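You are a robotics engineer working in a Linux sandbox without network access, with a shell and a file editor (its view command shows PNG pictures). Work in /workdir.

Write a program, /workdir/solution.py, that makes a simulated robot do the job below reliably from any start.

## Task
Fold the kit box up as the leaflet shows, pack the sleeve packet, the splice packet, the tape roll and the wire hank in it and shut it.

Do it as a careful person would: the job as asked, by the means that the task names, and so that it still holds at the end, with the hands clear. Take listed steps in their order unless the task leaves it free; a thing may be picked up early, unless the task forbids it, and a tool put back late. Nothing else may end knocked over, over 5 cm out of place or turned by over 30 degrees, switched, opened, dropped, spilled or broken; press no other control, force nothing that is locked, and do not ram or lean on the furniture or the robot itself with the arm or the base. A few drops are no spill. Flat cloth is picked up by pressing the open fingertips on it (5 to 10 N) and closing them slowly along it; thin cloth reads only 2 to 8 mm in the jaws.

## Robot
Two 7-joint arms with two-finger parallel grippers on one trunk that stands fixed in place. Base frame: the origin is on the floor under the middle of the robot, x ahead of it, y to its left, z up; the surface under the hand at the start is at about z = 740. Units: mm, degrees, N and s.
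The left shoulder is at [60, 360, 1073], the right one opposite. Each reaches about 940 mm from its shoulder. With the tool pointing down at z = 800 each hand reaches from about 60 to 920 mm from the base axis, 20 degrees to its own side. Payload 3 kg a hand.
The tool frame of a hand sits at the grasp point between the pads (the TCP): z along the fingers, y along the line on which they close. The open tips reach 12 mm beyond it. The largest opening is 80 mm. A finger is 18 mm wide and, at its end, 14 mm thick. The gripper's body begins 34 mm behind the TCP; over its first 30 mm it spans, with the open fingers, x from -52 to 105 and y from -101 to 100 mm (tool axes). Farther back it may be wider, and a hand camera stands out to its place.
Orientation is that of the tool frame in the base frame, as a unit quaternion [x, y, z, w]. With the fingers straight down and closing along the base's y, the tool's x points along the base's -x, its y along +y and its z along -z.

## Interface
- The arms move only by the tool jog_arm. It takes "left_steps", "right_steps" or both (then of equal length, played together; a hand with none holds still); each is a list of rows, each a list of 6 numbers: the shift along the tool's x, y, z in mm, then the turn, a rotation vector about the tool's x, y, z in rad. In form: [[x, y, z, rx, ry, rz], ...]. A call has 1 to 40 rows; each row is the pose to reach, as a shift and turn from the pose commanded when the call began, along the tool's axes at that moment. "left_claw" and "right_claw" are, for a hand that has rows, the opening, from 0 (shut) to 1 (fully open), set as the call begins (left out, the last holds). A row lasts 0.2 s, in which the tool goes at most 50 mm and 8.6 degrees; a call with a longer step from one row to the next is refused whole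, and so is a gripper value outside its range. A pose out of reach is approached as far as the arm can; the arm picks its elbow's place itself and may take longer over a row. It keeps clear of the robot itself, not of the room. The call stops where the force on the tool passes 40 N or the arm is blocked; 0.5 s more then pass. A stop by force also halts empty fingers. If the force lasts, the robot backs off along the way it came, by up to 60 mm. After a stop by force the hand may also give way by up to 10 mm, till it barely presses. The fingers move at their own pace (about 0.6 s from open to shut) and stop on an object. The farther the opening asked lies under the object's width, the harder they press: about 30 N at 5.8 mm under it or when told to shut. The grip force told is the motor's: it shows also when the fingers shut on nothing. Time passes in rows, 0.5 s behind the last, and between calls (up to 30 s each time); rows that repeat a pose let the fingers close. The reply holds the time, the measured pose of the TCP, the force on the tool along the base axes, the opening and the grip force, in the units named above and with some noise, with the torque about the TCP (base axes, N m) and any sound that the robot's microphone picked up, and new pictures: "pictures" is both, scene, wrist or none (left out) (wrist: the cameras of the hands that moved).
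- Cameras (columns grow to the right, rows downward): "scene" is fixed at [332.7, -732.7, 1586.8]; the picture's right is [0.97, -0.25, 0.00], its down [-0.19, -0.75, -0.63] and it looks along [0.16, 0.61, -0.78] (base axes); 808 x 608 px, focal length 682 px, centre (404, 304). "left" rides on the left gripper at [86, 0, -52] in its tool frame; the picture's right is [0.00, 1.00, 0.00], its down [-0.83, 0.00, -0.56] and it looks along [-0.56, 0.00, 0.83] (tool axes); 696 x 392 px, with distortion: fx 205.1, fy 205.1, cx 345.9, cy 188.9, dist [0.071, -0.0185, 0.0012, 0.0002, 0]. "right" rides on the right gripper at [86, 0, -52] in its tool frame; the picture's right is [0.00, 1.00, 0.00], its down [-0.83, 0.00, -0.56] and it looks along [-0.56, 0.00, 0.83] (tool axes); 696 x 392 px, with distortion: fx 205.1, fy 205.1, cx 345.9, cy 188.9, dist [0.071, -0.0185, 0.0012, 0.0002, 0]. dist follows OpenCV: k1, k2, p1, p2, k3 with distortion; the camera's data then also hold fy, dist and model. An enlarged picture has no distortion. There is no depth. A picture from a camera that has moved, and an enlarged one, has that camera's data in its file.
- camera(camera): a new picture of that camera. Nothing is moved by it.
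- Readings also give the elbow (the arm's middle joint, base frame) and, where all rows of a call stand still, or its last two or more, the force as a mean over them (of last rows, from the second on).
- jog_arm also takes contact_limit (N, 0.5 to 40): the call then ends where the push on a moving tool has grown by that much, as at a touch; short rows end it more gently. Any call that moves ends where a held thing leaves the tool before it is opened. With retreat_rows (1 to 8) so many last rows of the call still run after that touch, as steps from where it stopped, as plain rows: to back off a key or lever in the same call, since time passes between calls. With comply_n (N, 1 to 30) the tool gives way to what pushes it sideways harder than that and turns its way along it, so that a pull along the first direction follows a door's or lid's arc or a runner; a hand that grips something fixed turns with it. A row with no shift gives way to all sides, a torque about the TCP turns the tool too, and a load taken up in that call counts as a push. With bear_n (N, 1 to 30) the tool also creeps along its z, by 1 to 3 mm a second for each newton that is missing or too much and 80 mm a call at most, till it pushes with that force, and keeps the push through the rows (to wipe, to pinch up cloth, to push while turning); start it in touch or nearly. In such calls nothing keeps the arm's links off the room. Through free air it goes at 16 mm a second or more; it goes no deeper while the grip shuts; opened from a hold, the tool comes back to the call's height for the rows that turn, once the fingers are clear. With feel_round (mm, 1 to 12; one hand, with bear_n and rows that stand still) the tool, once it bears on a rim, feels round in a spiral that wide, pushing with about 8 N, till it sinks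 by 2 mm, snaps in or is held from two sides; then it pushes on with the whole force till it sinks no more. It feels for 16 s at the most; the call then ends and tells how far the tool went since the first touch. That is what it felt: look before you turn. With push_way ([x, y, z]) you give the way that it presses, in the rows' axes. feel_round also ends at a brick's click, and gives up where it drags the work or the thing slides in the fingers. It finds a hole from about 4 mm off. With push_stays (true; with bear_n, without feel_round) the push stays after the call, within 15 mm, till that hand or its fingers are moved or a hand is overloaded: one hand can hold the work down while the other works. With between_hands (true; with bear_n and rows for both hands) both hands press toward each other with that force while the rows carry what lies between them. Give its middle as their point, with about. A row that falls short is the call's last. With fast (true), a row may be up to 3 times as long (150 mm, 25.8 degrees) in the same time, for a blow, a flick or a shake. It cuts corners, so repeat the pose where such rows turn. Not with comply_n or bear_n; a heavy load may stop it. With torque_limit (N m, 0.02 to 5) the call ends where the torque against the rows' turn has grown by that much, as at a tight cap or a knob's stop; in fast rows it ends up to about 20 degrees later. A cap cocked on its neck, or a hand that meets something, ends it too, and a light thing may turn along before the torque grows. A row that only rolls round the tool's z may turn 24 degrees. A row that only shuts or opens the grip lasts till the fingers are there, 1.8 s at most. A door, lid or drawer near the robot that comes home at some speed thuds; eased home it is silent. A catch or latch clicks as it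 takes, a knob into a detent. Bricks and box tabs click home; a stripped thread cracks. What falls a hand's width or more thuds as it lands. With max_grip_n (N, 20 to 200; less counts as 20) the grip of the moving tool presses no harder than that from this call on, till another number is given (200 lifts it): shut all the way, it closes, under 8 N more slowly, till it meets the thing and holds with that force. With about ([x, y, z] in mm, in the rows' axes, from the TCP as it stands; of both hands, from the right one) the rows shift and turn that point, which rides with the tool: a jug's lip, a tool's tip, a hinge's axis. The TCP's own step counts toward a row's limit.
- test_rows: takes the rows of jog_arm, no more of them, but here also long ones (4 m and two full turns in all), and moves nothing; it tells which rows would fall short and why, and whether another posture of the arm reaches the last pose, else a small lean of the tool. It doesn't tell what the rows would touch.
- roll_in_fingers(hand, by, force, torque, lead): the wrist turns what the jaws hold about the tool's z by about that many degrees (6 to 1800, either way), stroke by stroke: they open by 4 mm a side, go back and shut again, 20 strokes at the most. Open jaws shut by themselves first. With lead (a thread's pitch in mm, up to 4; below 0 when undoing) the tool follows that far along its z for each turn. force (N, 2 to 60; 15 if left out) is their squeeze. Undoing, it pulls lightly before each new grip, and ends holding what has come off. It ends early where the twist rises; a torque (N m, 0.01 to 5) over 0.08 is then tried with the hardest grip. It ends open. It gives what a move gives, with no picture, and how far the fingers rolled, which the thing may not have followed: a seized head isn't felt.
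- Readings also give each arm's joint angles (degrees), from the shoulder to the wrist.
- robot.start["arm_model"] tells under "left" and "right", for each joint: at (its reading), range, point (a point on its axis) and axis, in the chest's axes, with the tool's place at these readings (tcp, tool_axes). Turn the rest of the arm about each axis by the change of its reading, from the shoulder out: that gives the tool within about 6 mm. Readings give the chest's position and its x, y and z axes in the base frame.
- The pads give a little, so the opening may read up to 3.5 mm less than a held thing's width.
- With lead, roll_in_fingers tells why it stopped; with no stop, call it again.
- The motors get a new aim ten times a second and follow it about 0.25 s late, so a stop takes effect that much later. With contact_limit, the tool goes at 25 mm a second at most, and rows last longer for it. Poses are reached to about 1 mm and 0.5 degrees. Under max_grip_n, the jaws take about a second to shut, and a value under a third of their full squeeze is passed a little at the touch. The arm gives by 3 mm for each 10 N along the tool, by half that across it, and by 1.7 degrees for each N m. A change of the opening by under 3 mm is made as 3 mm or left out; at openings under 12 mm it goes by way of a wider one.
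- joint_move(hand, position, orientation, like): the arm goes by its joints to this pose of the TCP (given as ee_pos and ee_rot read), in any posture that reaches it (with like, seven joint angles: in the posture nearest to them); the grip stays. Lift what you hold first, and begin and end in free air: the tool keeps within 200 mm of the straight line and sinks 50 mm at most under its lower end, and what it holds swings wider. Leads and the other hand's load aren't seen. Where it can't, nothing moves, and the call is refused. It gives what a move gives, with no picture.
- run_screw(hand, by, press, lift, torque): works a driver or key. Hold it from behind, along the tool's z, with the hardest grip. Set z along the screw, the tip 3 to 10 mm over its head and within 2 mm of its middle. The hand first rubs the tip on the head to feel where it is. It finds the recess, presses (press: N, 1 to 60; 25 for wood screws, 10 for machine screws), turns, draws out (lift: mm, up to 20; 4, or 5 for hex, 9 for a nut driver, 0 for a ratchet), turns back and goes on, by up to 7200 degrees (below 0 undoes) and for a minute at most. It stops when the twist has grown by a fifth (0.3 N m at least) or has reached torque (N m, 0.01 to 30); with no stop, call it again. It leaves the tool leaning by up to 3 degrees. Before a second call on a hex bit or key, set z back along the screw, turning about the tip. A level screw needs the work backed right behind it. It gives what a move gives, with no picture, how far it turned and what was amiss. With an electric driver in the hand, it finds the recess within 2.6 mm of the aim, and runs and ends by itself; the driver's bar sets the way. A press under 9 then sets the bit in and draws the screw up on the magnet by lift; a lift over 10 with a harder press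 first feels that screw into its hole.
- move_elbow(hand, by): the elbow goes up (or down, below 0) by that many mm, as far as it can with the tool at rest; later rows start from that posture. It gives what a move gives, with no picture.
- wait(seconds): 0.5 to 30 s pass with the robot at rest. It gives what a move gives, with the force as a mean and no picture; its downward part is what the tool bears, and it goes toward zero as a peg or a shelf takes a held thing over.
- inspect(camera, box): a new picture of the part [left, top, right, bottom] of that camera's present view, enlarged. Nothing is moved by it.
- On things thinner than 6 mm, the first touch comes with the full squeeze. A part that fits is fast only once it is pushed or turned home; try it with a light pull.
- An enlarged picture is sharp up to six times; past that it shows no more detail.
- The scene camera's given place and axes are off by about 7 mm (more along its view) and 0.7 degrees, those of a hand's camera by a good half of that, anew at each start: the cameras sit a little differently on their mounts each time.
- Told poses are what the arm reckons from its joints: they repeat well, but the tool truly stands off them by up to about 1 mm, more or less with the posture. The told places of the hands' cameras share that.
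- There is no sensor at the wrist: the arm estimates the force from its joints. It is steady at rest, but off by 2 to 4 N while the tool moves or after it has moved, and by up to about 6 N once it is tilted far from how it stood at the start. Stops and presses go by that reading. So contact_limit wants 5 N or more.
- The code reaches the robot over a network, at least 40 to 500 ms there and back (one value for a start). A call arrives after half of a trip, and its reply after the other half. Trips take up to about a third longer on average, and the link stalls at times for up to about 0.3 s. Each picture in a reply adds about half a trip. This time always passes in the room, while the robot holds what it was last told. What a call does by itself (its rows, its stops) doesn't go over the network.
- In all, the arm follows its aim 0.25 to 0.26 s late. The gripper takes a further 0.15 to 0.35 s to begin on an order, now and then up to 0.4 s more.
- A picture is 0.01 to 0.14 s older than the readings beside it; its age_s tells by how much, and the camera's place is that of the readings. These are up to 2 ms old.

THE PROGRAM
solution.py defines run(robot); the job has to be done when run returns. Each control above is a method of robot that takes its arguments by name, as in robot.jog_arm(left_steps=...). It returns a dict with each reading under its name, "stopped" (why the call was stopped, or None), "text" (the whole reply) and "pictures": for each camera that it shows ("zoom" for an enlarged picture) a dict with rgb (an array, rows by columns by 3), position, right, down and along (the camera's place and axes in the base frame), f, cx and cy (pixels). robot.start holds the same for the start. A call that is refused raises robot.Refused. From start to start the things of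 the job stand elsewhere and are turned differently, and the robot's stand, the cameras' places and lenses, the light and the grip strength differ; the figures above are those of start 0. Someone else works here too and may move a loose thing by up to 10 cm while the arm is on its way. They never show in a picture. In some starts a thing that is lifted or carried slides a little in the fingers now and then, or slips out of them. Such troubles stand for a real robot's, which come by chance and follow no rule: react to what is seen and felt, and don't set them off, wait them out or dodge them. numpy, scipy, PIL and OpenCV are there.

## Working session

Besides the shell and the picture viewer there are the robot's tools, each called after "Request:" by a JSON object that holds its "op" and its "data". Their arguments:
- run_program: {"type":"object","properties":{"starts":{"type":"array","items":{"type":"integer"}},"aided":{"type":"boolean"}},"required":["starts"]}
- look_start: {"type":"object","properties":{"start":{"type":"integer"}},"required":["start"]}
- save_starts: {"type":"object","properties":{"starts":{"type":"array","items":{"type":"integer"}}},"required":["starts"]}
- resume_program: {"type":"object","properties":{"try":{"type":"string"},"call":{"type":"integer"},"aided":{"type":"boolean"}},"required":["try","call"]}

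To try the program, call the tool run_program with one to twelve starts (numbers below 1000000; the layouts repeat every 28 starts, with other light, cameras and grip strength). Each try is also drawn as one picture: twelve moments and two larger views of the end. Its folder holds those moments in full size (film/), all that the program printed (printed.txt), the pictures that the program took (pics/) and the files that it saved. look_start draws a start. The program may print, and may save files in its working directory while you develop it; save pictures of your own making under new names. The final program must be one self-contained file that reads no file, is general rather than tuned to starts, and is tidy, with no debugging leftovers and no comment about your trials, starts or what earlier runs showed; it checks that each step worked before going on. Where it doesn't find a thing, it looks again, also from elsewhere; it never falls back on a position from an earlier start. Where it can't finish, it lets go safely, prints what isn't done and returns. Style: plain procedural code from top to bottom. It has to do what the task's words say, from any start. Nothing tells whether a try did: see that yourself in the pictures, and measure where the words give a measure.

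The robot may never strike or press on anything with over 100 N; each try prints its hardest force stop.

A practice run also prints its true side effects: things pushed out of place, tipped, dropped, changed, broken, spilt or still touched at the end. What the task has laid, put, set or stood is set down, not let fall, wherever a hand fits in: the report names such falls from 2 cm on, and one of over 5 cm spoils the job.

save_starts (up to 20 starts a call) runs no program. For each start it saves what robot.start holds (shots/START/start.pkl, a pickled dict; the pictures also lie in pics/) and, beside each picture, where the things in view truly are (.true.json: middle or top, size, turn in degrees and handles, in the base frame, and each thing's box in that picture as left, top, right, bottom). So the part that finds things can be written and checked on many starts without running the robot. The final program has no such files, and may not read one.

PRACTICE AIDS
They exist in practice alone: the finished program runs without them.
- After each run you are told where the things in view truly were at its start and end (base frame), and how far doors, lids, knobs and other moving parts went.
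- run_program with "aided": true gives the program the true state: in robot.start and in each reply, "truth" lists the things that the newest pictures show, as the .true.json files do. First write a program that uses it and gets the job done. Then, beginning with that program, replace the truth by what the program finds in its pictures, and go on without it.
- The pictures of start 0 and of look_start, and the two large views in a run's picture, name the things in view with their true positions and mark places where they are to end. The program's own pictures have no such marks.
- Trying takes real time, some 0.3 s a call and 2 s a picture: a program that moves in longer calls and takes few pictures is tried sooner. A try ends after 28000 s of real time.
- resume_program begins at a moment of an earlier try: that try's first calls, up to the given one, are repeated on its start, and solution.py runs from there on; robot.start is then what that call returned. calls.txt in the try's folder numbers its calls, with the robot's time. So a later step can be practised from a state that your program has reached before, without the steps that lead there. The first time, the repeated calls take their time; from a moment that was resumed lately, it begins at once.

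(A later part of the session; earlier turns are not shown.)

```bash
cd /workdir && ls . src dev tools && cat src/00_base.py
```

```text
.:
dev
pics
runs
shots
solution.py
src
start0
tools
view

dev:
hook.py
lib.py
st2.py
st3.py
st4.py
st6.py
st8.py

src:
00_base.py
10_see.py
20_look.py
90_run.py

tools:
build.py
dry.py
geo.py
go.sh
handv.py
mk.sh
mock.py
ov.py
rect.py
sheet.py
shots.py
top.py
vt0.py
"""Fold the kit box as the leaflet shows, pack the four things in it and shut it.

Most poses are given in the box frame: the origin lies on the table under the middle of the box's
floor, X points away from the robot, Y toward the lid and Z up. Where the lid lies to the robot's
right, that frame is a mirror image and the two hands swap their parts. Units: mm, degrees, N, s.
"""
import re

import cv2
import numpy as np
from scipy.optimize import least_squares
from scipy.spatial.transform import Rotation

TABLE = 740.0
SIDES = ('left', 'right')
FRONT, BACK = 'front', 'back'            # the hand at the front wall and the hand at the lid
END = {FRONT: -1, BACK: 1}
NEAR, FAR = -1, 1
DOWN = np.diag([-1.0, 1.0, -1.0])        # fingers down, closing along y
AXES = dict(zip('xyz', np.eye(3)))
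TIP = (0, 0, 12)
FINGER = 14.5

state = {}


# ---------------------------------------------------------------- frames and poses

def rot(axis, degrees):
    return cv2.Rodrigues(AXES[axis] * np.radians(float(degrees)))[0]


def cos_sin(degrees):
    return np.cos(np.radians(degrees)), np.sin(np.radians(degrees))


def wrap(degrees, period=360):
    return (degrees + period / 2) % period - period / 2


def side_of(hand):
    if hand in SIDES:
        return hand
    return 'left' if END[hand] * state['mirror'] > 0 else 'right'


def box_frame():
    x, y, yaw = state['model']['place']
    return np.array([x, y, TABLE]), rot('z', yaw) * [1, state['mirror'], 1]


def at(point, turn, offset=TIP):
    """The TCP's pose that puts a point of the tool on a point of the box frame."""
    origin, axes = box_frame()
    return origin + axes @ (np.array(point, float) - turn @ offset), axes @ turn * [1, state['mirror'], 1]


def across(hand, lean=0):
    """Fingers closing along X, the camera toward the hand's own end, leaning that way."""
    return rot('x', -END[hand] * lean) @ rot('z', -END[hand] * 90) @ DOWN


def along(lean=0):
    """Fingers closing along Y, the hand leaning toward the lid's end."""
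    return rot('x', -lean) @ DOWN


def raised(pose, by):
    return pose[0] + [0, 0, by], pose[1]


# ---------------------------------------------------------------- moving and feeling

def reading(hand, name):
    return np.array(state['reply'][f'{side_of(hand)}_{name}'], float)


def aim(hand):
    return state['aim'][side_of(hand)]


def sync(*hands):
    for hand in hands:
        state['aim'][side_of(hand)] = reading(hand, 'ee_pos'), Rotation.from_quat(reading(hand, 'ee_rot')).as_matrix()


def force(hand):
    return box_frame()[1].T @ reading(hand, 'wrist_force')


def where(hand, offset=TIP):
    """Where a point of the tool is measured to be, in the box frame."""
    origin, axes = box_frame()
    turn = Rotation.from_quat(reading(hand, 'ee_rot')).as_matrix() * [1, state['mirror'], 1]
    return axes.T @ (reading(hand, 'ee_pos') + turn @ offset - origin)


def row(start, pose):
    return np.r_[start[1].T @ (pose[0] - start[0]), Rotation.from_matrix(start[1].T @ pose[1]).as_rotvec()]


def in_rows(paths, mm, deg):
    """Cut the hands' paths into equally many short steps."""
    poses = {side: [aim(side)] for side in paths}
    for i in range(max(map(len, paths.values()))):
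        legs = {side: row(poses[side][-1], path[min(i, len(path) - 1)]) for side, path in paths.items()}
        need = max(max(np.linalg.norm(leg[:3]) / mm, np.degrees(np.linalg.norm(leg[3:])) / deg) for leg in legs.values())
        count = max(1, int(np.ceil(need - 1e-6)))
        for side, leg in legs.items():
            place, turn = poses[side][-1]
            for share in np.arange(1, count + 1) / count:
                poses[side].append((place + turn @ leg[:3] * share, turn @ Rotation.from_rotvec(leg[3:] * share).as_matrix()))
    return {side: path[1:] for side, path in poses.items()}


def move(paths, mm=40, deg=8, jaws=None, **options):
    """Take the hands through their poses. Tells whether a touch that was asked for ended the move."""
    todo = in_rows({side_of(hand): path for hand, path in paths.items()}, mm, deg)
    options.update({side_of(hand) + '_claw': float(width) / 80 for hand, width in (jaws or {}).items()})
    while any(todo.values()):
        steps = {side + '_steps': [row(aim(side), pose).tolist() for pose in path[:40]] for side, path in todo.items()}
        reply = state['reply'] = state['robot'].jog_arm(**steps, **options)
        stopped = reply['stopped']
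        if stopped and 'left the tool' in stopped:
            sync(*todo)
            done = int((re.findall(r'row (\d+)', stopped) or [40])[0])
            todo = in_rows({side: path[min(done, len(path)) - 1:] for side, path in todo.items()}, mm, deg)
            continue
        if stopped:
            sync(*(SIDES if 'measured' in stopped else todo))
            if 'contact_limit' in options:
                return True
            raise RuntimeError('a move was stopped: ' + stopped)
        for side, path in todo.items():
            state['aim'][side] = last = path[:40][-1]
            if any(key.startswith(side) and 'out of reach' in key for key in reply):
                sync(side)
                if np.linalg.norm(aim(side)[0] - last[0]) > 20:
                    raise RuntimeError(f'the {side} arm does not reach its pose')
        todo = {side: path[40:] for side, path in todo.items()}
        if any(todo.values()):
            todo = in_rows(todo, mm, deg)
    return False


def still(hand, rows=2):
    return [aim(hand)] * rows


def lift(*hands, by=80, mm=40):
    move({hand: [raised(aim(hand), by)] for hand in hands}, mm=mm)


def wait(seconds):
    state['reply'] = state['robot'].wait(seconds=seconds)


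def press(hand, x, y, turn, newtons, top=3):
    """Set the fingertips on the card and lean on it."""
    z = top + 9 * abs(turn[2, 0])
    move({hand: [at((x, y, z + 3.5), turn)] * 2}, mm=15)
    zero = force(hand)[2]
    z -= 0.2 * newtons
    for _ in range(5):
        move({hand: [at((x, y, z), turn)]}, mm=1)
        missing = newtons - (force(hand)[2] - zero)
        if missing < 2.5:
            return
        z -= min(4, 0.35 * missing)
    raise RuntimeError('the fingers found nothing to hold down')


def pinch(hand, least, most, newtons=200):
    """Shut the jaws and make sure that they hold something of the right thickness."""
    move({hand: still(hand, 1)}, jaws={hand: 0}, max_grip_n=newtons)
    check_hold(hand, least, most)


def check_hold(hand, least, most):
    if not least < reading(hand, 'gripper_width') < most:
        raise RuntimeError(f'the {side_of(hand)} jaws do not hold what they should')
```

```bash
cd /workdir && cat src/10_see.py
```

```text
# ---------------------------------------------------------------- pictures

def view_of(side, picture):
    """A hand camera's picture without distortion, sorted into colours."""
    lens = np.array([[picture['f'], 0, picture['cx']], [0, picture.get('fy', picture['f']), picture['cy']], [0, 0, 1.0]])
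    rgb = cv2.undistort(picture['rgb'].astype(np.float32), lens, np.array(picture.get('dist', np.zeros(5)), float))
    red, green, blue = cv2.split(cv2.GaussianBlur(rgb, (0, 0), 0.7) + 8)
    a, b = np.log(red / green), np.log(blue / green)
    return dict(side=side, lens=lens, position=np.array(picture['position'], float),
                axes=np.array([picture['right'], picture['down'], picture['along']], float).T,
                warm=rgb[..., 0] - rgb[..., 1], light=green, vivid=-a - b,
                table=(a < -0.07) & (b < 0.03),
                card=(a > 0.05) & (b < -0.07) & (a + b > -0.4) & (a + b < 0.2) & (red > 35),
                white=(abs(a) < 0.1) & (abs(b) < 0.12) & (a - b < 0.15) & (green > 85),
                red=(a > 0.3) & (a + b > 0.25) & (red > 45),
                yellow=(a > -0.08) & (a + b < -0.5) & (red > 45),
                blue=(b > 0.2) & (b - a > 0.5) & (blue > 40))


def snapshot(hand):
    side = side_of(hand)
    return view_of(side, state['robot'].camera(camera=side)['pictures'][side])


def camera_of(view):
    """The camera's place and axes, corrected for how it sits on its mount."""
    mount = state['model'][view['side']]
    return view['position'] + view['axes'] @ mount[:3], view['axes'] @ cv2.Rodrigues(np.radians(mount[3:6]))[0]


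def project(view, points):
    """Pixels of points of the base frame, and which of them lie before the camera."""
    position, axes = camera_of(view)
    local = (points - position) @ axes
    return (local / np.maximum(local[..., 2:], 15) @ view['lens'].T)[..., :2], local[..., 2] > 15


def on_table(view, pixels, height):
    position, axes = camera_of(view)
    rays = np.c_[pixels, np.ones(len(pixels))] @ np.linalg.inv(view['lens']).T @ axes.T
    return position + rays * (TABLE + height - position[2]) / np.minimum(rays[:, 2:], -0.01)


def sample(image, pixels):
    return cv2.remap(image.astype(np.float32), pixels.astype(np.float32), None, cv2.INTER_LINEAR)


# ---------------------------------------------------------------- the box as a model

def both_sides(*corners):
    return list(corners) + [(-x, y) for x, y in reversed(corners)]


def panel(parent, hinge, axis, sense, corners):
    """A convex piece of the flat blank, with points and directions along its rim."""
    corners = np.c_[corners, np.zeros(len(corners))]
    rim, ways = [], []
    for start, end in zip(corners, np.roll(corners, -1, 0)):
        length = np.linalg.norm(end - start)
        count = int(length // 7)
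        rim += [start + (end - start) * (i + 0.5) / count for i in range(count)]
        ways += [(end - start) / length] * count
    return dict(parent=parent, hinge=np.array([*hinge, 1.5]), axis=axis, sense=sense,
                corners=corners, rim=np.array(rim), ways=np.array(ways))


def blank_panels():
    panels = {
        'floor': panel(None, (0, 0), 'x', 0, both_sides((91.5, -96.6), (91.5, 96.6))),
        'front wall': panel('floor', (0, -96.6), 'x', -1, both_sides((93, -149.6), (93, -96.6))),
        'wall top': panel('front wall', (0, -149.6), 'x', -1, both_sides((90, -156.3), (90, -149.6))),
        'inner wall': panel('wall top', (0, -156.3), 'x', -1, both_sides((86.5, -208.5), (89.4, -156.3))),
        'back wall': panel('floor', (0, 96.6), 'x', 1, both_sides((91.5, 96.6), (91.5, 149.5))),
        'lid': panel('back wall', (0, 149.5), 'x', 1, both_sides((87, 149.5), (87, 332.6))),
        'flap': panel('lid', (0, 332.6), 'x', 1, both_sides((82, 332.6), (70, 377)))}
    for s in (NEAR, FAR):
        outward = np.array([s, 1])
        wing = [(87, 156), (104, 162), (117, 177), (127, 195), (132, 207), (132, 307.5), (87, 326)]
        panels['wing', s] = panel('lid', (s * 87, 0), 'y', -s, outward * wing)
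        panels['tab', s] = panel('inner wall', (0, 0), 'x', 0, outward * [(31, -208), (33, -211.5), (67, -211.5), (69, -208)])
        panels['side', s] = panel('floor', (s * 91.5, 0), 'y', -s, outward * [(91.5, -93.2), (145, -93.2), (145, 93.2), (91.5, 93.2)])
        for e in END.values():
            ear = np.array([s, e]) * [(94.5, 93.2), (143.2, 93.2), (143.2, 134), (128, 153.2), (94.5, 153.2)]
            panels['ear', s, e] = panel(('side', s), (0, e * 93.2), 'x', e, ear)
    return panels


PANELS = blank_panels()


def fold(name):
    return state['model'][name][0]


def expect(folds):
    state['model'].update({name: np.array([float(degrees)]) for name, degrees in folds.items()})


def panel_frames():
    """For each panel, the shift and turn that take it from the flat blank into the base frame."""
    frames = {None: box_frame()}
    for name, part in PANELS.items():
        shift, turn = frames[part['parent']]
        bend = rot(part['axis'], part['sense'] * fold(name))
        frames[name] = shift + turn @ (part['hinge'] - bend @ part['hinge']), turn @ bend
    return frames


def shadow(view, frames):
    """The pixels that the model covers."""
    covered = np.zeros(view['warm'].shape, np.uint8)
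    for name, part in PANELS.items():
        shift, turn = frames[name]
        points = np.r_[part['corners'], part['rim']]
        pixels, ahead = project(view, np.r_[points, points + [0, 0, 3]] @ turn.T + shift)
        if ahead.any():
            cv2.fillConvexPoly(covered, cv2.convexHull(np.round(pixels[ahead] * 8).astype(np.int32)), 1, shift=3)
    return covered


def overlap(views):
    """Card less table under the model, in pixels."""
    frames = panel_frames()
    masks = [shadow(view, frames) > 0 for view in views]
    return sum(int(view['card'][mask].sum()) - int(view['table'][mask].sum()) for view, mask in zip(views, masks))


def match_outline(view, reach):
    """Points of the model's outline, each with the pixel close by at which card gives way to table."""
    frames = panel_frames()
    covered = shadow(view, frames)
    found = []
    for index, (name, part) in enumerate(PANELS.items()):
        shift, turn = frames[name]
        rim = part['rim']
        middle = np.broadcast_to(part['corners'].mean(0), rim.shape)
        (under, over, further, inside), ahead = project(view, np.array([rim, rim + [0, 0, 3], rim + part['ways'], middle]) @ turn.T + shift)
        normal = (further - under)[:, ::-1] * [1, -1]
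        normal *= np.sign((normal * (under - inside)).sum(1, keepdims=True)) / (np.linalg.norm(normal, axis=1, keepdims=True) + 1e-9)
        upper = (normal * (over - under)).sum(1, keepdims=True) > 0
        found.append(np.c_[np.full(len(rim), index), rim + upper * [0, 0, 3], np.where(upper, over, under), normal][ahead.all(0)])
    found = np.vstack(found + [np.zeros(8)])
    found = found[sample(covered, found[:, None, 4:6] + np.array([[2.0], [4.0]]) * found[:, None, 6:]).max(1) < 0.5]
    if not len(found):
        return found
    offsets = np.arange(-reach - 2.5, reach + 2.6, 0.5)
    lines = found[:, None, 4:6] + offsets[:, None] * found[:, None, 6:]
    warm = sample(view['warm'], lines)
    step = (sample(view['card'], lines)[:, :-10] > 0.5) * (sample(view['table'], lines)[:, 10:] > 0.5) * (warm[:, 3:-7] - warm[:, 7:-3])
    best = step.argmax(1)
    ramp = np.take_along_axis(warm, best[:, None] + np.arange(11), 1)
    share = (ramp - ramp[:, -1:]) / np.maximum(ramp[:, :1] - ramp[:, -1:], 1)
    found[:, 4:6] += (offsets[best] + 0.5 * share.sum(1) - 0.25)[:, None] * found[:, 6:]
    return found[step.max(1) > 4]


def fit_box(views, free, reaches=(12, 6, 3, 3)):
    """Fit the free parts of the model (each with its likely error) to the outline in the views.

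    Gives the number of outline points that agree with the result."""
    model = state['model']
    start = np.concatenate([model[name] for name in free])
    spread = np.concatenate([np.broadcast_to(free[name], model[name].shape) for name in free]).astype(float)
    cuts = np.cumsum([len(model[name]) for name in free])[:-1]

    def misfit(change, matches):
        model.update(zip(free, np.split(start + change * spread, cuts)))
        frames = panel_frames()
        shifts, turns = (np.array([frames[name][i] for name in PANELS]) for i in (0, 1))
        errors = [0.5 * change]
        for view, found in zip(views, matches):
            part = found[:, 0].astype(int)
            pixels = project(view, np.einsum('nij,nj->ni', turns[part], found[:, 1:4]) + shifts[part])[0]
            errors.append(((pixels - found[:, 4:6]) * found[:, 6:]).sum(1) + model[view['side']][6])
        return np.concatenate(errors)

    change = np.zeros(len(start))
    for reach in reaches:
        matches = [match_outline(view, reach) for view in views]
        change = least_squares(misfit, change, args=(matches,), loss='cauchy', f_scale=reach / 4, max_nfev=12).x
        errors = misfit(change, matches)[len(start):]
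    return int((abs(errors) < 1).sum())


def scan_fold(views, name, angles):
    """Set a fold to the angle at which the model covers the card best."""
    scores = []
    for degrees in angles:
        expect({name: degrees})
        scores.append(overlap(views))
    expect({name: angles[int(np.argmax(scores))]})


# ---------------------------------------------------------------- the table from above

CELL = 5.0
PLAN = np.stack(np.meshgrid(np.arange(100, 1150, CELL), np.arange(-850, 850, CELL), indexing='ij'), -1)


def from_above(views, colour):
    """For each spot of the table, the share of the views that show this colour there."""
    points = np.dstack([PLAN, np.full(PLAN.shape[:2], TABLE)])
    votes, voters = 0, 0.02
    for view in views:
        pixels, ahead = project(view, points)
        rays = view['position'] - points
        weight = ahead * (rays[..., 2] / np.linalg.norm(rays, axis=2)) ** 2
        votes += weight * sample(view[colour], pixels)
        voters += weight * sample(view['table'] | view['card'] | view['white'] | view['blue'], pixels)
    return (votes / voters).astype(np.float32)


def stencil(polygons, turn, size):
    image = np.zeros((2 * size + 1, 2 * size + 1), np.float32)
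    for corners in polygons:
        cells = (np.array(corners)[:, :2] @ turn[:2, :2].T / CELL + size)[:, ::-1]
        cv2.fillConvexPoly(image, np.round(cells * 8).astype(np.int32), 1, shift=3)
    return image


def best_spot(evidence, pattern):
    scores = cv2.filter2D(evidence, -1, pattern, borderType=cv2.BORDER_CONSTANT) / abs(pattern).sum()
    cell = np.unravel_index(scores.argmax(), scores.shape)
    return float(scores[cell]), *PLAN[cell]


def find_blank(views):
    """Search the whole table for the flat blank."""
    evidence = from_above(views, 'card') - from_above(views, 'table')
    spots = []
    for yaw in range(-90, 270, 4):
        shape = stencil([part['corners'] for part in PANELS.values()], rot('z', yaw), 84)
        spots.append((*best_spot(evidence, 2 * shape - cv2.dilate(shape, np.ones((9, 9)))), yaw))
    score, x, y, yaw = max(spots)
    state['mirror'] = 1 if yaw < 90 else -1
    state['model']['place'] = np.array([x, y, wrap(yaw, 180)])
    return score > 0.5 and fit_box(views, {'place': (20, 20, 5)}, (12, 8, 8)) > 30


def find_leaflet(views):
    """The middle and the turn of the line on which the leaflet stands."""
    evidence = from_above(views, 'white') - from_above(views, 'table') - from_above(views, 'card')
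    spots = []
    for yaw in range(-40, 41):
        sheet = stencil([[(3, -207), (18, -207), (18, 207), (3, 207)]], rot('z', yaw), 56)
        around = stencil([[(-18, -245), (18, -245), (18, 245), (-18, 245)]], rot('z', yaw), 56)
        spots.append((*best_spot(evidence * (PLAN[..., 0] > state['edge'] + 100), 2 * sheet - around), yaw))
    score, *state['leaflet'] = max(spots)
    return score > 0.4


def find_edge(views):
    """Where the bright strip on the table's near edge lies, and where it ends."""
    white = from_above(views, 'white')
    ridge = (white - np.maximum(np.roll(white, 5, 0), np.roll(white, -5, 0))) * (PLAN[..., 0] < state['model']['place'][0] - 40)
    scores = ridge[:, abs(PLAN[0, :, 1]) < 500].mean(1)
    best = scores.argmax()
    if scores[best] < 0.12:
        return False
    ys = PLAN[0, ridge[max(best - 2, 0):best + 3].max(0) > 0.1, 1]
    state.update(edge=PLAN[best, 0, 0], ends=(ys.min(), ys.max()))
    return True


def find_bin(views):
    """For each spot of the table, how far off the nearest large blue thing is."""
    blue = cv2.morphologyEx((from_above(views, 'blue') > 0.5).astype(np.uint8), cv2.MORPH_OPEN, np.ones((17, 17)))
    state['bin'] = np.minimum(cv2.distanceTransform(1 - blue, cv2.DIST_L2, 5), 200) * CELL


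# ---------------------------------------------------------------- the things to pack

def solid(length, width, low, high, rounded=False):
    if rounded:
        turns = np.radians(np.arange(7.5, 360, 15))
        plan = np.c_[np.sign(np.cos(turns)) * (length - width) + width * np.cos(turns), width * np.sin(turns)] / 2
    else:
        plan = np.array(both_sides((length, -width), (length, width))) / 2
    return np.array([(x, y, z) for x, y in plan for z in (low, high)])


# In the order of packing. Each lies lengthwise along X at its spot, which leaves the fingers room.
THINGS = {
    'tape roll': dict(colour='red', length=54, width=54, spot=(49, 14), shape=solid(54, 54, 0, 19, True)),
    'splice packet': dict(colour='blue', length=70, width=48, spot=(-42, 14), shape=solid(70, 48, 0, 21)),
    'sleeve packet': dict(colour='yellow', length=100, width=40, spot=(10, -37), shape=solid(100, 40, 0, 20)),
    'wire hank': dict(colour='wire', length=108, width=40, spot=(10, 67),
                      shape=np.r_[solid(108, 34, 3, 17, True), solid(22, 40, 2, 19)])}
BEARINGS = np.array(cos_sin(np.arange(0, 360, 15)))


def patches(view, colour):
    """The outlines of the patches of one colour that lie on the table or on the card."""
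    if colour == 'wire':
        mask = view['table'] & (view['vivid'] > np.percentile(view['vivid'][view['table']], 40) + 0.38) if view['table'].any() else view['table']
        mask = mask | view['white'] & (cv2.dilate(mask.astype(np.uint8), np.ones((41, 41))) > 0)
    else:
        mask = view[colour]
    count, labels, stats, _ = cv2.connectedComponentsWithStats(cv2.dilate(mask.astype(np.uint8), np.ones((4, 4))))
    for label in range(1, count):
        if stats[label, cv2.CC_STAT_AREA] < 120:
            continue
        patch = labels == label
        around = (cv2.dilate(patch.astype(np.uint8), np.ones((9, 9))) > 0) & ~patch
        banded = colour != 'wire' or 0.04 < view['white'][patch].mean() < 0.6
        if banded and (view['table'] | view['card'])[around].mean() > 0.5:
            yield cv2.convexHull(np.argwhere(patch & mask)[:, ::-1].astype(np.float32))[:, 0]


def sightings(view, name):
    """Each place (x, y, turn) where the thing's shape fits a patch of its colour, after the misfit in mm."""
    thing = THINGS[name]
    for outline in patches(view, thing['colour']):
        (x, y), (length, width), yaw = cv2.minAreaRect(on_table(view, outline, 12)[:, :2].astype(np.float32))
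        if not (state['edge'] - 20 < x < state['edge'] + 650 and abs(y) < 800 and 0.6 < max(length, width) / thing['length'] < 2):
            continue

        def misfit(place):
            pixels = project(view, thing['shape'] @ rot('z', place[2]).T + [place[0], place[1], TABLE + ground(place)])[0]
            return (pixels @ BEARINGS).max(0) - (outline @ BEARINGS).max(0)

        fit = min((least_squares(misfit, [x, y, start], max_nfev=20) for start in (yaw, yaw + 90)), key=lambda f: f.cost)
        distance = np.linalg.norm(view['position'] - [x, y, TABLE])
        error = np.sqrt(np.mean(fit.fun ** 2)) * distance / view['lens'][0, 0]
        if error < 3 + distance / 200:
            yield error + distance / 150, fit.x


def find_thing(views, name):
    found = [sighting for view in views for sighting in sightings(view, name)]
    if found:
        state['things'][name] = min(found, key=lambda sighting: sighting[0])[1]
    return bool(found)


def local(points, place):
    """Points of the base frame as seen from a place (x, y, turn) on the table."""
    return (points - [place[0], place[1], TABLE]) @ rot('z', place[2])


def ground(place):
    """The height of what a thing at this place lies on: the table or the card."""
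    x, y, _ = local(np.array([place[0], place[1], TABLE]), state['model']['place'])
    return 3 if abs(x) < 92 and -97 < y * state['mirror'] < 333 else 0
```

```bash
cd /workdir && cat src/20_look.py src/90_run.py
```

```text
# ---------------------------------------------------------------- looking

def posed(x, y, height, yaw=0):
    """A pose of the base frame with the fingertips that high over the table."""
    return np.array([x, y, TABLE + height + 12]), rot('z', yaw) @ DOWN


def overview(turn):
    """Pictures of the whole table, from other places at each turn."""
    views = []
    for x, y, height, yaw in ((375 + 50 * turn, 270 - 30 * turn, 350, 0), (560 - 40 * turn, 460, 320, 80)):
        move({'left': [posed(x, y, height, -yaw)] * 2, 'right': [posed(x, -y, height, yaw)] * 2}, jaws={'left': 80, 'right': 80})
        views += [snapshot(side) for side in SIDES]
    return views


def survey():
    """Find the blank, the table's edge, the leaflet, the bin and the things."""
    for turn in range(3):
        views = overview(turn)
        if find_blank(views) and find_edge(views) and find_leaflet(views):
            find_bin(views)
            for name in THINGS:
                find_thing(views, name)
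            if len(state['things']) == len(THINGS) or turn == 2:
                return
    raise RuntimeError('the blank, the table or the leaflet was not found')


def over_box(hand, y, height):
    return [at((0, y, height), across(hand))] * 2


def look(free=(), scans=(), spots=((FRONT, -130, 170), (BACK, 190, 170))):
    """Measure where the box lies and how far the named folds stand; scans give ranges to search."""
    loose = {name: 15 for name in (*free, *scans)}
    for higher in (0, 50, 100):
        move({hand: over_box(hand, y, height + higher) for hand, y, height in spots}, jaws={spot[0]: 80 for spot in spots})
        views = [snapshot(spot[0]) for spot in spots]
        for reaches in ((30, 16, 8), (8, 4, 3)):
            for name in scans:
                scan_fold(views, name, scans[name])
            agree = fit_box(views, {'place': (20, 20, 5), **loose}, reaches)
        if agree > 25 * len(views):
            return views
    raise RuntimeError('the box does not look as it should')


def calibrate():
    """Learn how the hands' cameras sit on their mounts, from the flat blank seen with the hands turned."""
    views = []
    for x, apart, height, yaw in ((-50, 150, 110, -40), (-20, 140, 210, 0), (0, 130, 130, 85)):
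        move({hand: [at((x, 70 + e * apart, height), rot('z', -e * yaw) @ DOWN)] * 3 for hand, e in END.items()}, jaws={FRONT: 80, BACK: 80})
        views += [snapshot(hand) for hand in END]
    mount = (4, 4, 4, 0.4, 0.4, 0.4, 0.2)
    fit_box(views, {'place': (20, 20, 5), 'left': mount, 'right': mount}, (16, 8, 4, 3))
    if min(len(match_outline(view, 1)) for view in views) < 40:
        raise RuntimeError('the pictures of the blank do not agree')


# ---------------------------------------------------------------- picking and placing

def hand_points(opening):
    """Corners of the fingers, the gripper's body, its camera and the wrist, in the tool frame."""
    blocks = [((-9, 9), (opening / 2, opening / 2 + FINGER), (0, 12)), ((-9, 9), (-opening / 2, -opening / 2 - FINGER), (0, 12)),
              ((-25, 25), (-101, -50, 0, 50, 101), (-34, -105)), ((70, 108), (-15, 15), (-37, -75)),
              ((-52,), (-15, 15), (-42, -80)), ((-40, 40), (-88, 45), (-110, -145)), ((-65, 65), (-65, 65), (-170, -290))]
    return np.array([(x, y, z) for xs, ys, zs in blocks for x in xs for y in ys for z in zs], float)


def is_free(points, name):
    """Whether these points keep off the leaflet, the bin, the box and the other things."""
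    x, y, z = local(points, state['leaflet']).T
    hits = (abs(y) < 225) & (z < 280) & (x > 0.7 * z - 15)
    hits |= (sample(state['bin'], ((points[:, :2] - PLAN[0, 0]) / CELL).clip(0, np.array(PLAN.shape[:2]) - 1)[None, :, ::-1])[0] < 15) & (z < 150)
    if fold('front wall') > 45:
        x, y, z = local(points, state['model']['place']).T
        hits |= (abs(x) < 100) & (y * state['mirror'] > -105) & (y * state['mirror'] < 365) & (z < 58)
    for other, place in state['things'].items():
        x, y, z = local(points, place).T
        hits |= (other != name) & (abs(x) < THINGS[other]['length'] / 2 + 5) & (abs(y) < THINGS[other]['width'] / 2 + 5) & (z < 26)
    return not hits.any()


def can_reach(side, pose):
    out = pose[0] - 210 * pose[1][:, 2] - [60, 360 if side == 'left' else -360, 1073]
    flat = out - pose[1][:, 2] * (out @ pose[1][:, 2])
    twist = np.degrees(np.arctan2(out[1], out[0]) - np.arctan2(-pose[1][0, 1], pose[1][1, 1]))
    return 215 < np.linalg.norm(out - 88 * flat / np.linalg.norm(flat)) < 703 and -155 < twist < 105


def backed_off(pose, by):
    return pose[0] - by * pose[1][:, 2], pose[1]


def grasp_at(name, place, half, skew, nod, roll, shift):
    """The pose and the opening for one way to take a thing."""
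    thing = THINGS[name]
    opening = min(80, (thing['width'] + 18 * abs(cos_sin(skew)[1])) / cos_sin(skew)[0] + 20)
    height = max(9, 2 + (opening / 2 + FINGER) * abs(cos_sin(roll)[1]) + 9 * abs(cos_sin(nod)[1]))
    turn = rot('z', place[2] + half + skew) @ rot('y', nod) @ rot('x', roll) @ DOWN
    point = rot('z', place[2]) @ [shift, 0, 0] + [place[0], place[1], TABLE + ground(place) + height]
    return (point - turn @ TIP, turn), opening


def choose_grasp(name, side, place, plain_only=False):
    """The plainest way to take a thing that the arm reaches and for which there is room."""
    thing = THINGS[name]
    is_round = thing['length'] == thing['width']
    ways = [(half, skew, nod, roll, shift)
            for half in (np.arange(0, 360, 20) - place[2] if is_round else (0, 180))
            for skew in ((0,) if is_round else (0, -12, 12, -25, 25, -38, 38))
            for nod in (0, -10, 10, -20, 20, -30, 30) for roll in (0, -10, 10)
            for shift in ((0, -25, 25) if thing['colour'] == 'yellow' else (0,))]
    ways.sort(key=lambda way: np.abs(way[1:]) @ [1, 0.8, 2, 0.5] + abs(wrap(place[2] + way[0])) / 30)
    for way in ways:
        if plain_only and any(way[1:]):
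            break
        pose, opening = grasp_at(name, place, *way)
        points = np.vstack([hand_points(opening) @ pose[1].T + backed_off(pose, by)[0] for by in (0, 75)])
        if can_reach(side, pose) and points[:, 2].min() > TABLE + 1 and is_free(points, name):
            return way
    return None


def travel(side, pose, height, **options):
    """Go to a pose at this height, passing in front of the leaflet."""
    lane = state['leaflet'][0] - 210 * abs(cos_sin(state['leaflet'][2])[1]) - 90
    stops = [(np.array([min(p[0], lane), p[1], TABLE + height + 12]), turn) for p, turn in (aim(side), pose)]
    beside = pose[0][1] - state['leaflet'][1], aim(side)[0][1] - state['leaflet'][1]
    if min(beside) > 340 or max(beside) < -340:
        stops = [(np.array([p[0], p[1], TABLE + height + 12]), turn) for p, turn in (aim(side), pose)]
    yaws = [np.degrees(np.arctan2(-turn[0, 1], turn[1, 1])) for _, turn in stops]
    halfway = (stops[0][0] + stops[1][0]) / 2, rot('z', np.mean(yaws)) @ DOWN
    move({side: [stops[0], halfway, stops[1], pose, pose]}, **options)


def stand_by(side):
    travel(side, posed(420, 400 if side == 'left' else -400, 250), 250, jaws={side: 80})


def pick(name):
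    """Take a thing up after a close look. Gives the hand, and whether it holds the thing squarely."""
    misses = 0
    for _ in range(8):
        if name not in state['things']:
            if misses > 2:
                break
            find_thing(overview(misses), name)
            misses += 1
            continue
        place = state['things'][name]
        side = 'left' if place[1] > state['model']['place'][1] else 'right'
        way = choose_grasp(name, side, place)
        if way is None:
            raise RuntimeError(f'there is no room to take the {name}')
        over = backed_off(grasp_at(name, place, *way)[0], 75)
        if np.linalg.norm(over[0] - aim(side)[0]) > 60:
            travel(side, over, 130, jaws={side: 80})
        else:
            move({side: [over] * 2}, jaws={side: 80})
        if not find_thing([snapshot(side)], name):
            del state['things'][name]
            continue
        seen = state['things'][name]
        seen[2] = place[2] + wrap(seen[2] - place[2], 180) * (THINGS[name]['length'] != THINGS[name]['width'])
        if np.abs(seen - place).max() > 6:
            continue
        pose, opening = grasp_at(name, seen, *way)
        move({side: [backed_off(pose, 28)]}, mm=15, jaws={side: opening})
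        if not move({side: [pose]}, mm=5, contact_limit=10):
            move({side: still(side, 1)}, jaws={side: 0}, max_grip_n=20)
            if holds(side, name):
                state['load'] = side
                lift(side, by=30, mm=10)
                return side, not any(way[2:4])
        move({side: still(side) + [backed_off(pose, 75)]}, mm=20, jaws={side: opening})
    raise RuntimeError(f'the {name} was not found or not gripped')


def holds(side, name):
    return -9 < reading(side, 'gripper_width') - THINGS[name]['width'] < 5


def set_down(side, name, pose):
    """Lower a held thing until it stands, and let go. Tells whether it came down as far as it should."""
    if not holds(side, name):
        state['load'] = None
        raise RuntimeError(f'the {name} has slipped out of the jaws')
    move({side: [raised(pose, -1)]}, mm=5, contact_limit=7)
    return aim(side)[0][2] < pose[0][2] + 8


def release(side):
    move({side: still(side, 3) + [raised(aim(side), 70)]}, mm=14, jaws={side: min(80, reading(side, 'gripper_width') + 8)})
    state['load'] = None


def in_the_way(points, target):
    """Whether any of the points lies where the blank passes or the fingers work."""
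    start = state['model']['place']
    for share in np.linspace(0.1, 1, 7):
        x, y, _ = (local(points, start + share * (target - start)) * [1, state['mirror'], 1]).T
        if ((abs(x) < 145) & (y > -212) & (y < 377)).any():
            return True
    return bool(((abs(x) < 185) & (abs(y) < 110) | (abs(x) < 155) & (y > -235) & (y < 400) | (abs(x) < 40) & (y > -325) & (y < 500)).any())


def put_aside(side, name, target):
    """Set the held thing down at the nearest free spot that is easy to reach."""
    sign = 1 if side == 'left' else -1
    spots = [np.array([x, sign * y, 0.0]) for x in np.arange(75, 420, 20) + state['edge'] for y in range(200, 640, 20)
             if state['ends'][0] + 90 < sign * y < state['ends'][1] - 90 and 340 < x < 780]
    for spot in sorted(spots, key=lambda spot: np.linalg.norm(spot[:2] - aim(side)[0][:2])):
        room = np.array([(x, y, 10) for x in np.linspace(-70, 70, 8) for y in np.linspace(-50, 50, 6)]) + [spot[0], spot[1], TABLE]
        if not in_the_way(room, target) and is_free(room, name) and choose_grasp(name, side, spot, True):
            pose = posed(spot[0], spot[1], 9)
            travel(side, raised(pose, 30), 85 if fold('front wall') > 45 else 45, mm=30)
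            set_down(side, name, pose)
            release(side)
            state['things'][name] = spot
            return
    raise RuntimeError(f'there is no free spot for the {name}')


# ---------------------------------------------------------------- trying again and letting go

def let_go():
    """Set down what is carried, open the jaws and take the hands up."""
    state['reply'] = state['robot'].wait(seconds=0.5)
    if state['load'] and reading(state['load'], 'gripper_width') > 8:
        place, turn = aim(state['load'])
        move({state['load']: [(np.array([place[0], place[1], TABLE + 20]), turn)]}, mm=5, contact_limit=7)
    state['load'] = None
    for side in SIDES:
        by = np.clip(TABLE + 150 - aim(side)[0][2], 30, 110)
        move({side: still(side, 4) + [backed_off(aim(side), by)]}, mm=15, jaws={side: min(80, reading(side, 'gripper_width') + 20)})
    sync(*SIDES)


def attempt(action, *arguments):
    """Do an action; if it goes wrong, free the hands so that the next look can tell what is left to do."""
    try:
        action(*arguments)
        return True
    except (RuntimeError, state['robot'].Refused):
        let_go()
        return False


# ---------------------------------------------------------------- laying the blank out

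def work_place():
    """Where the blank lies square, on the table and with room for the hands before the leaflet."""
    y = -80 * state['mirror']
    lx, ly, turn = state['leaflet']
    foot = min(lx - np.tan(np.radians(turn)) * np.clip(y + dy * state['mirror'] - ly, -210, 210) for dy in (-90, 110))
    nearest, farthest = state['edge'] + 140, foot - 195
    return np.array([min(max(530, nearest + 15), max(farthest - 15, (nearest + farthest) / 2)), y, 0.0])


def shift_thing(name, target):
    side, _ = pick(name)
    put_aside(side, name, target)
    stand_by(side)


def drag(target):
    """Slide the blank along under the fingertips of both hands."""
    spots = {FRONT: -70, BACK: 250}
    move({hand: [at((0, y, z), DOWN) for z in (200, 40)] for hand, y in spots.items()}, jaws={FRONT: 60, BACK: 60})
    for hand, y in spots.items():
        press(hand, 0, y, DOWN, 10)
    depth = {hand: aim(hand)[0][2] - TABLE - 12 for hand in spots}
    start, paths = state['model']['place'], {hand: [] for hand in spots}
    for share in np.linspace(0.2, 1, 5):
        state['model']['place'] = start + share * (target - start)
        for hand, y in spots.items():
            paths[hand].append(at((0, y, depth[hand]), DOWN))
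    move(paths, mm=10, deg=3)
    lift(FRONT, BACK, by=20, mm=5)


def lay_out():
    survey()
    target = work_place()
    for _ in range(12):
        for name, place in list(state['things'].items()):
            if in_the_way(THINGS[name]['shape'] @ rot('z', place[2]).T + [place[0], place[1], TABLE], target):
                attempt(shift_thing, name, target)
                break
        else:
            if (abs(state['model']['place'] - target) > (8, 20, 2.5)).any():
                attempt(drag, target)
            elif attempt(calibrate):
                return
        move({side: [posed(target[0] - 60, target[1] + 80 * state['mirror'] + dy, 300)] * 2
              for side, dy in zip(SIDES, (230, -230))}, jaws={'left': 80, 'right': 80})
        views = [snapshot(side) for side in SIDES]
        if not find_blank(views):
            survey()
        for name in THINGS:
            find_thing(views, name)
    raise RuntimeError('the blank could not be laid square and clear')


def run(robot):
    state.update(robot=robot, reply=robot.start, aim={}, mirror=1, things={}, load=None,
                 model={'place': np.zeros(3), 'left': np.zeros(7), 'right': np.zeros(7)})
    expect(dict.fromkeys(PANELS, 0))
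    sync(*SIDES)
    steps = [(lay_out, 'laying the blank out'), (raise_sides, 'raising the side walls'), (turn_ears_in, 'turning the ears in'),
             (lock_front, 'locking the front wall'), (shape_lid, 'folding the back wall, the wings and the flap'),
             (pack, 'packing the things'), (shut_lid, 'shutting the lid')]
    for index, (step, _) in enumerate(steps):
        try:
            step()
        except (RuntimeError, robot.Refused) as trouble:
            print(f"Stopped, as {trouble}. Not done: {', '.join(what for _, what in steps[index:])}.")
            attempt(let_go)
            return
    print('The kit box is folded, packed and shut.')
```

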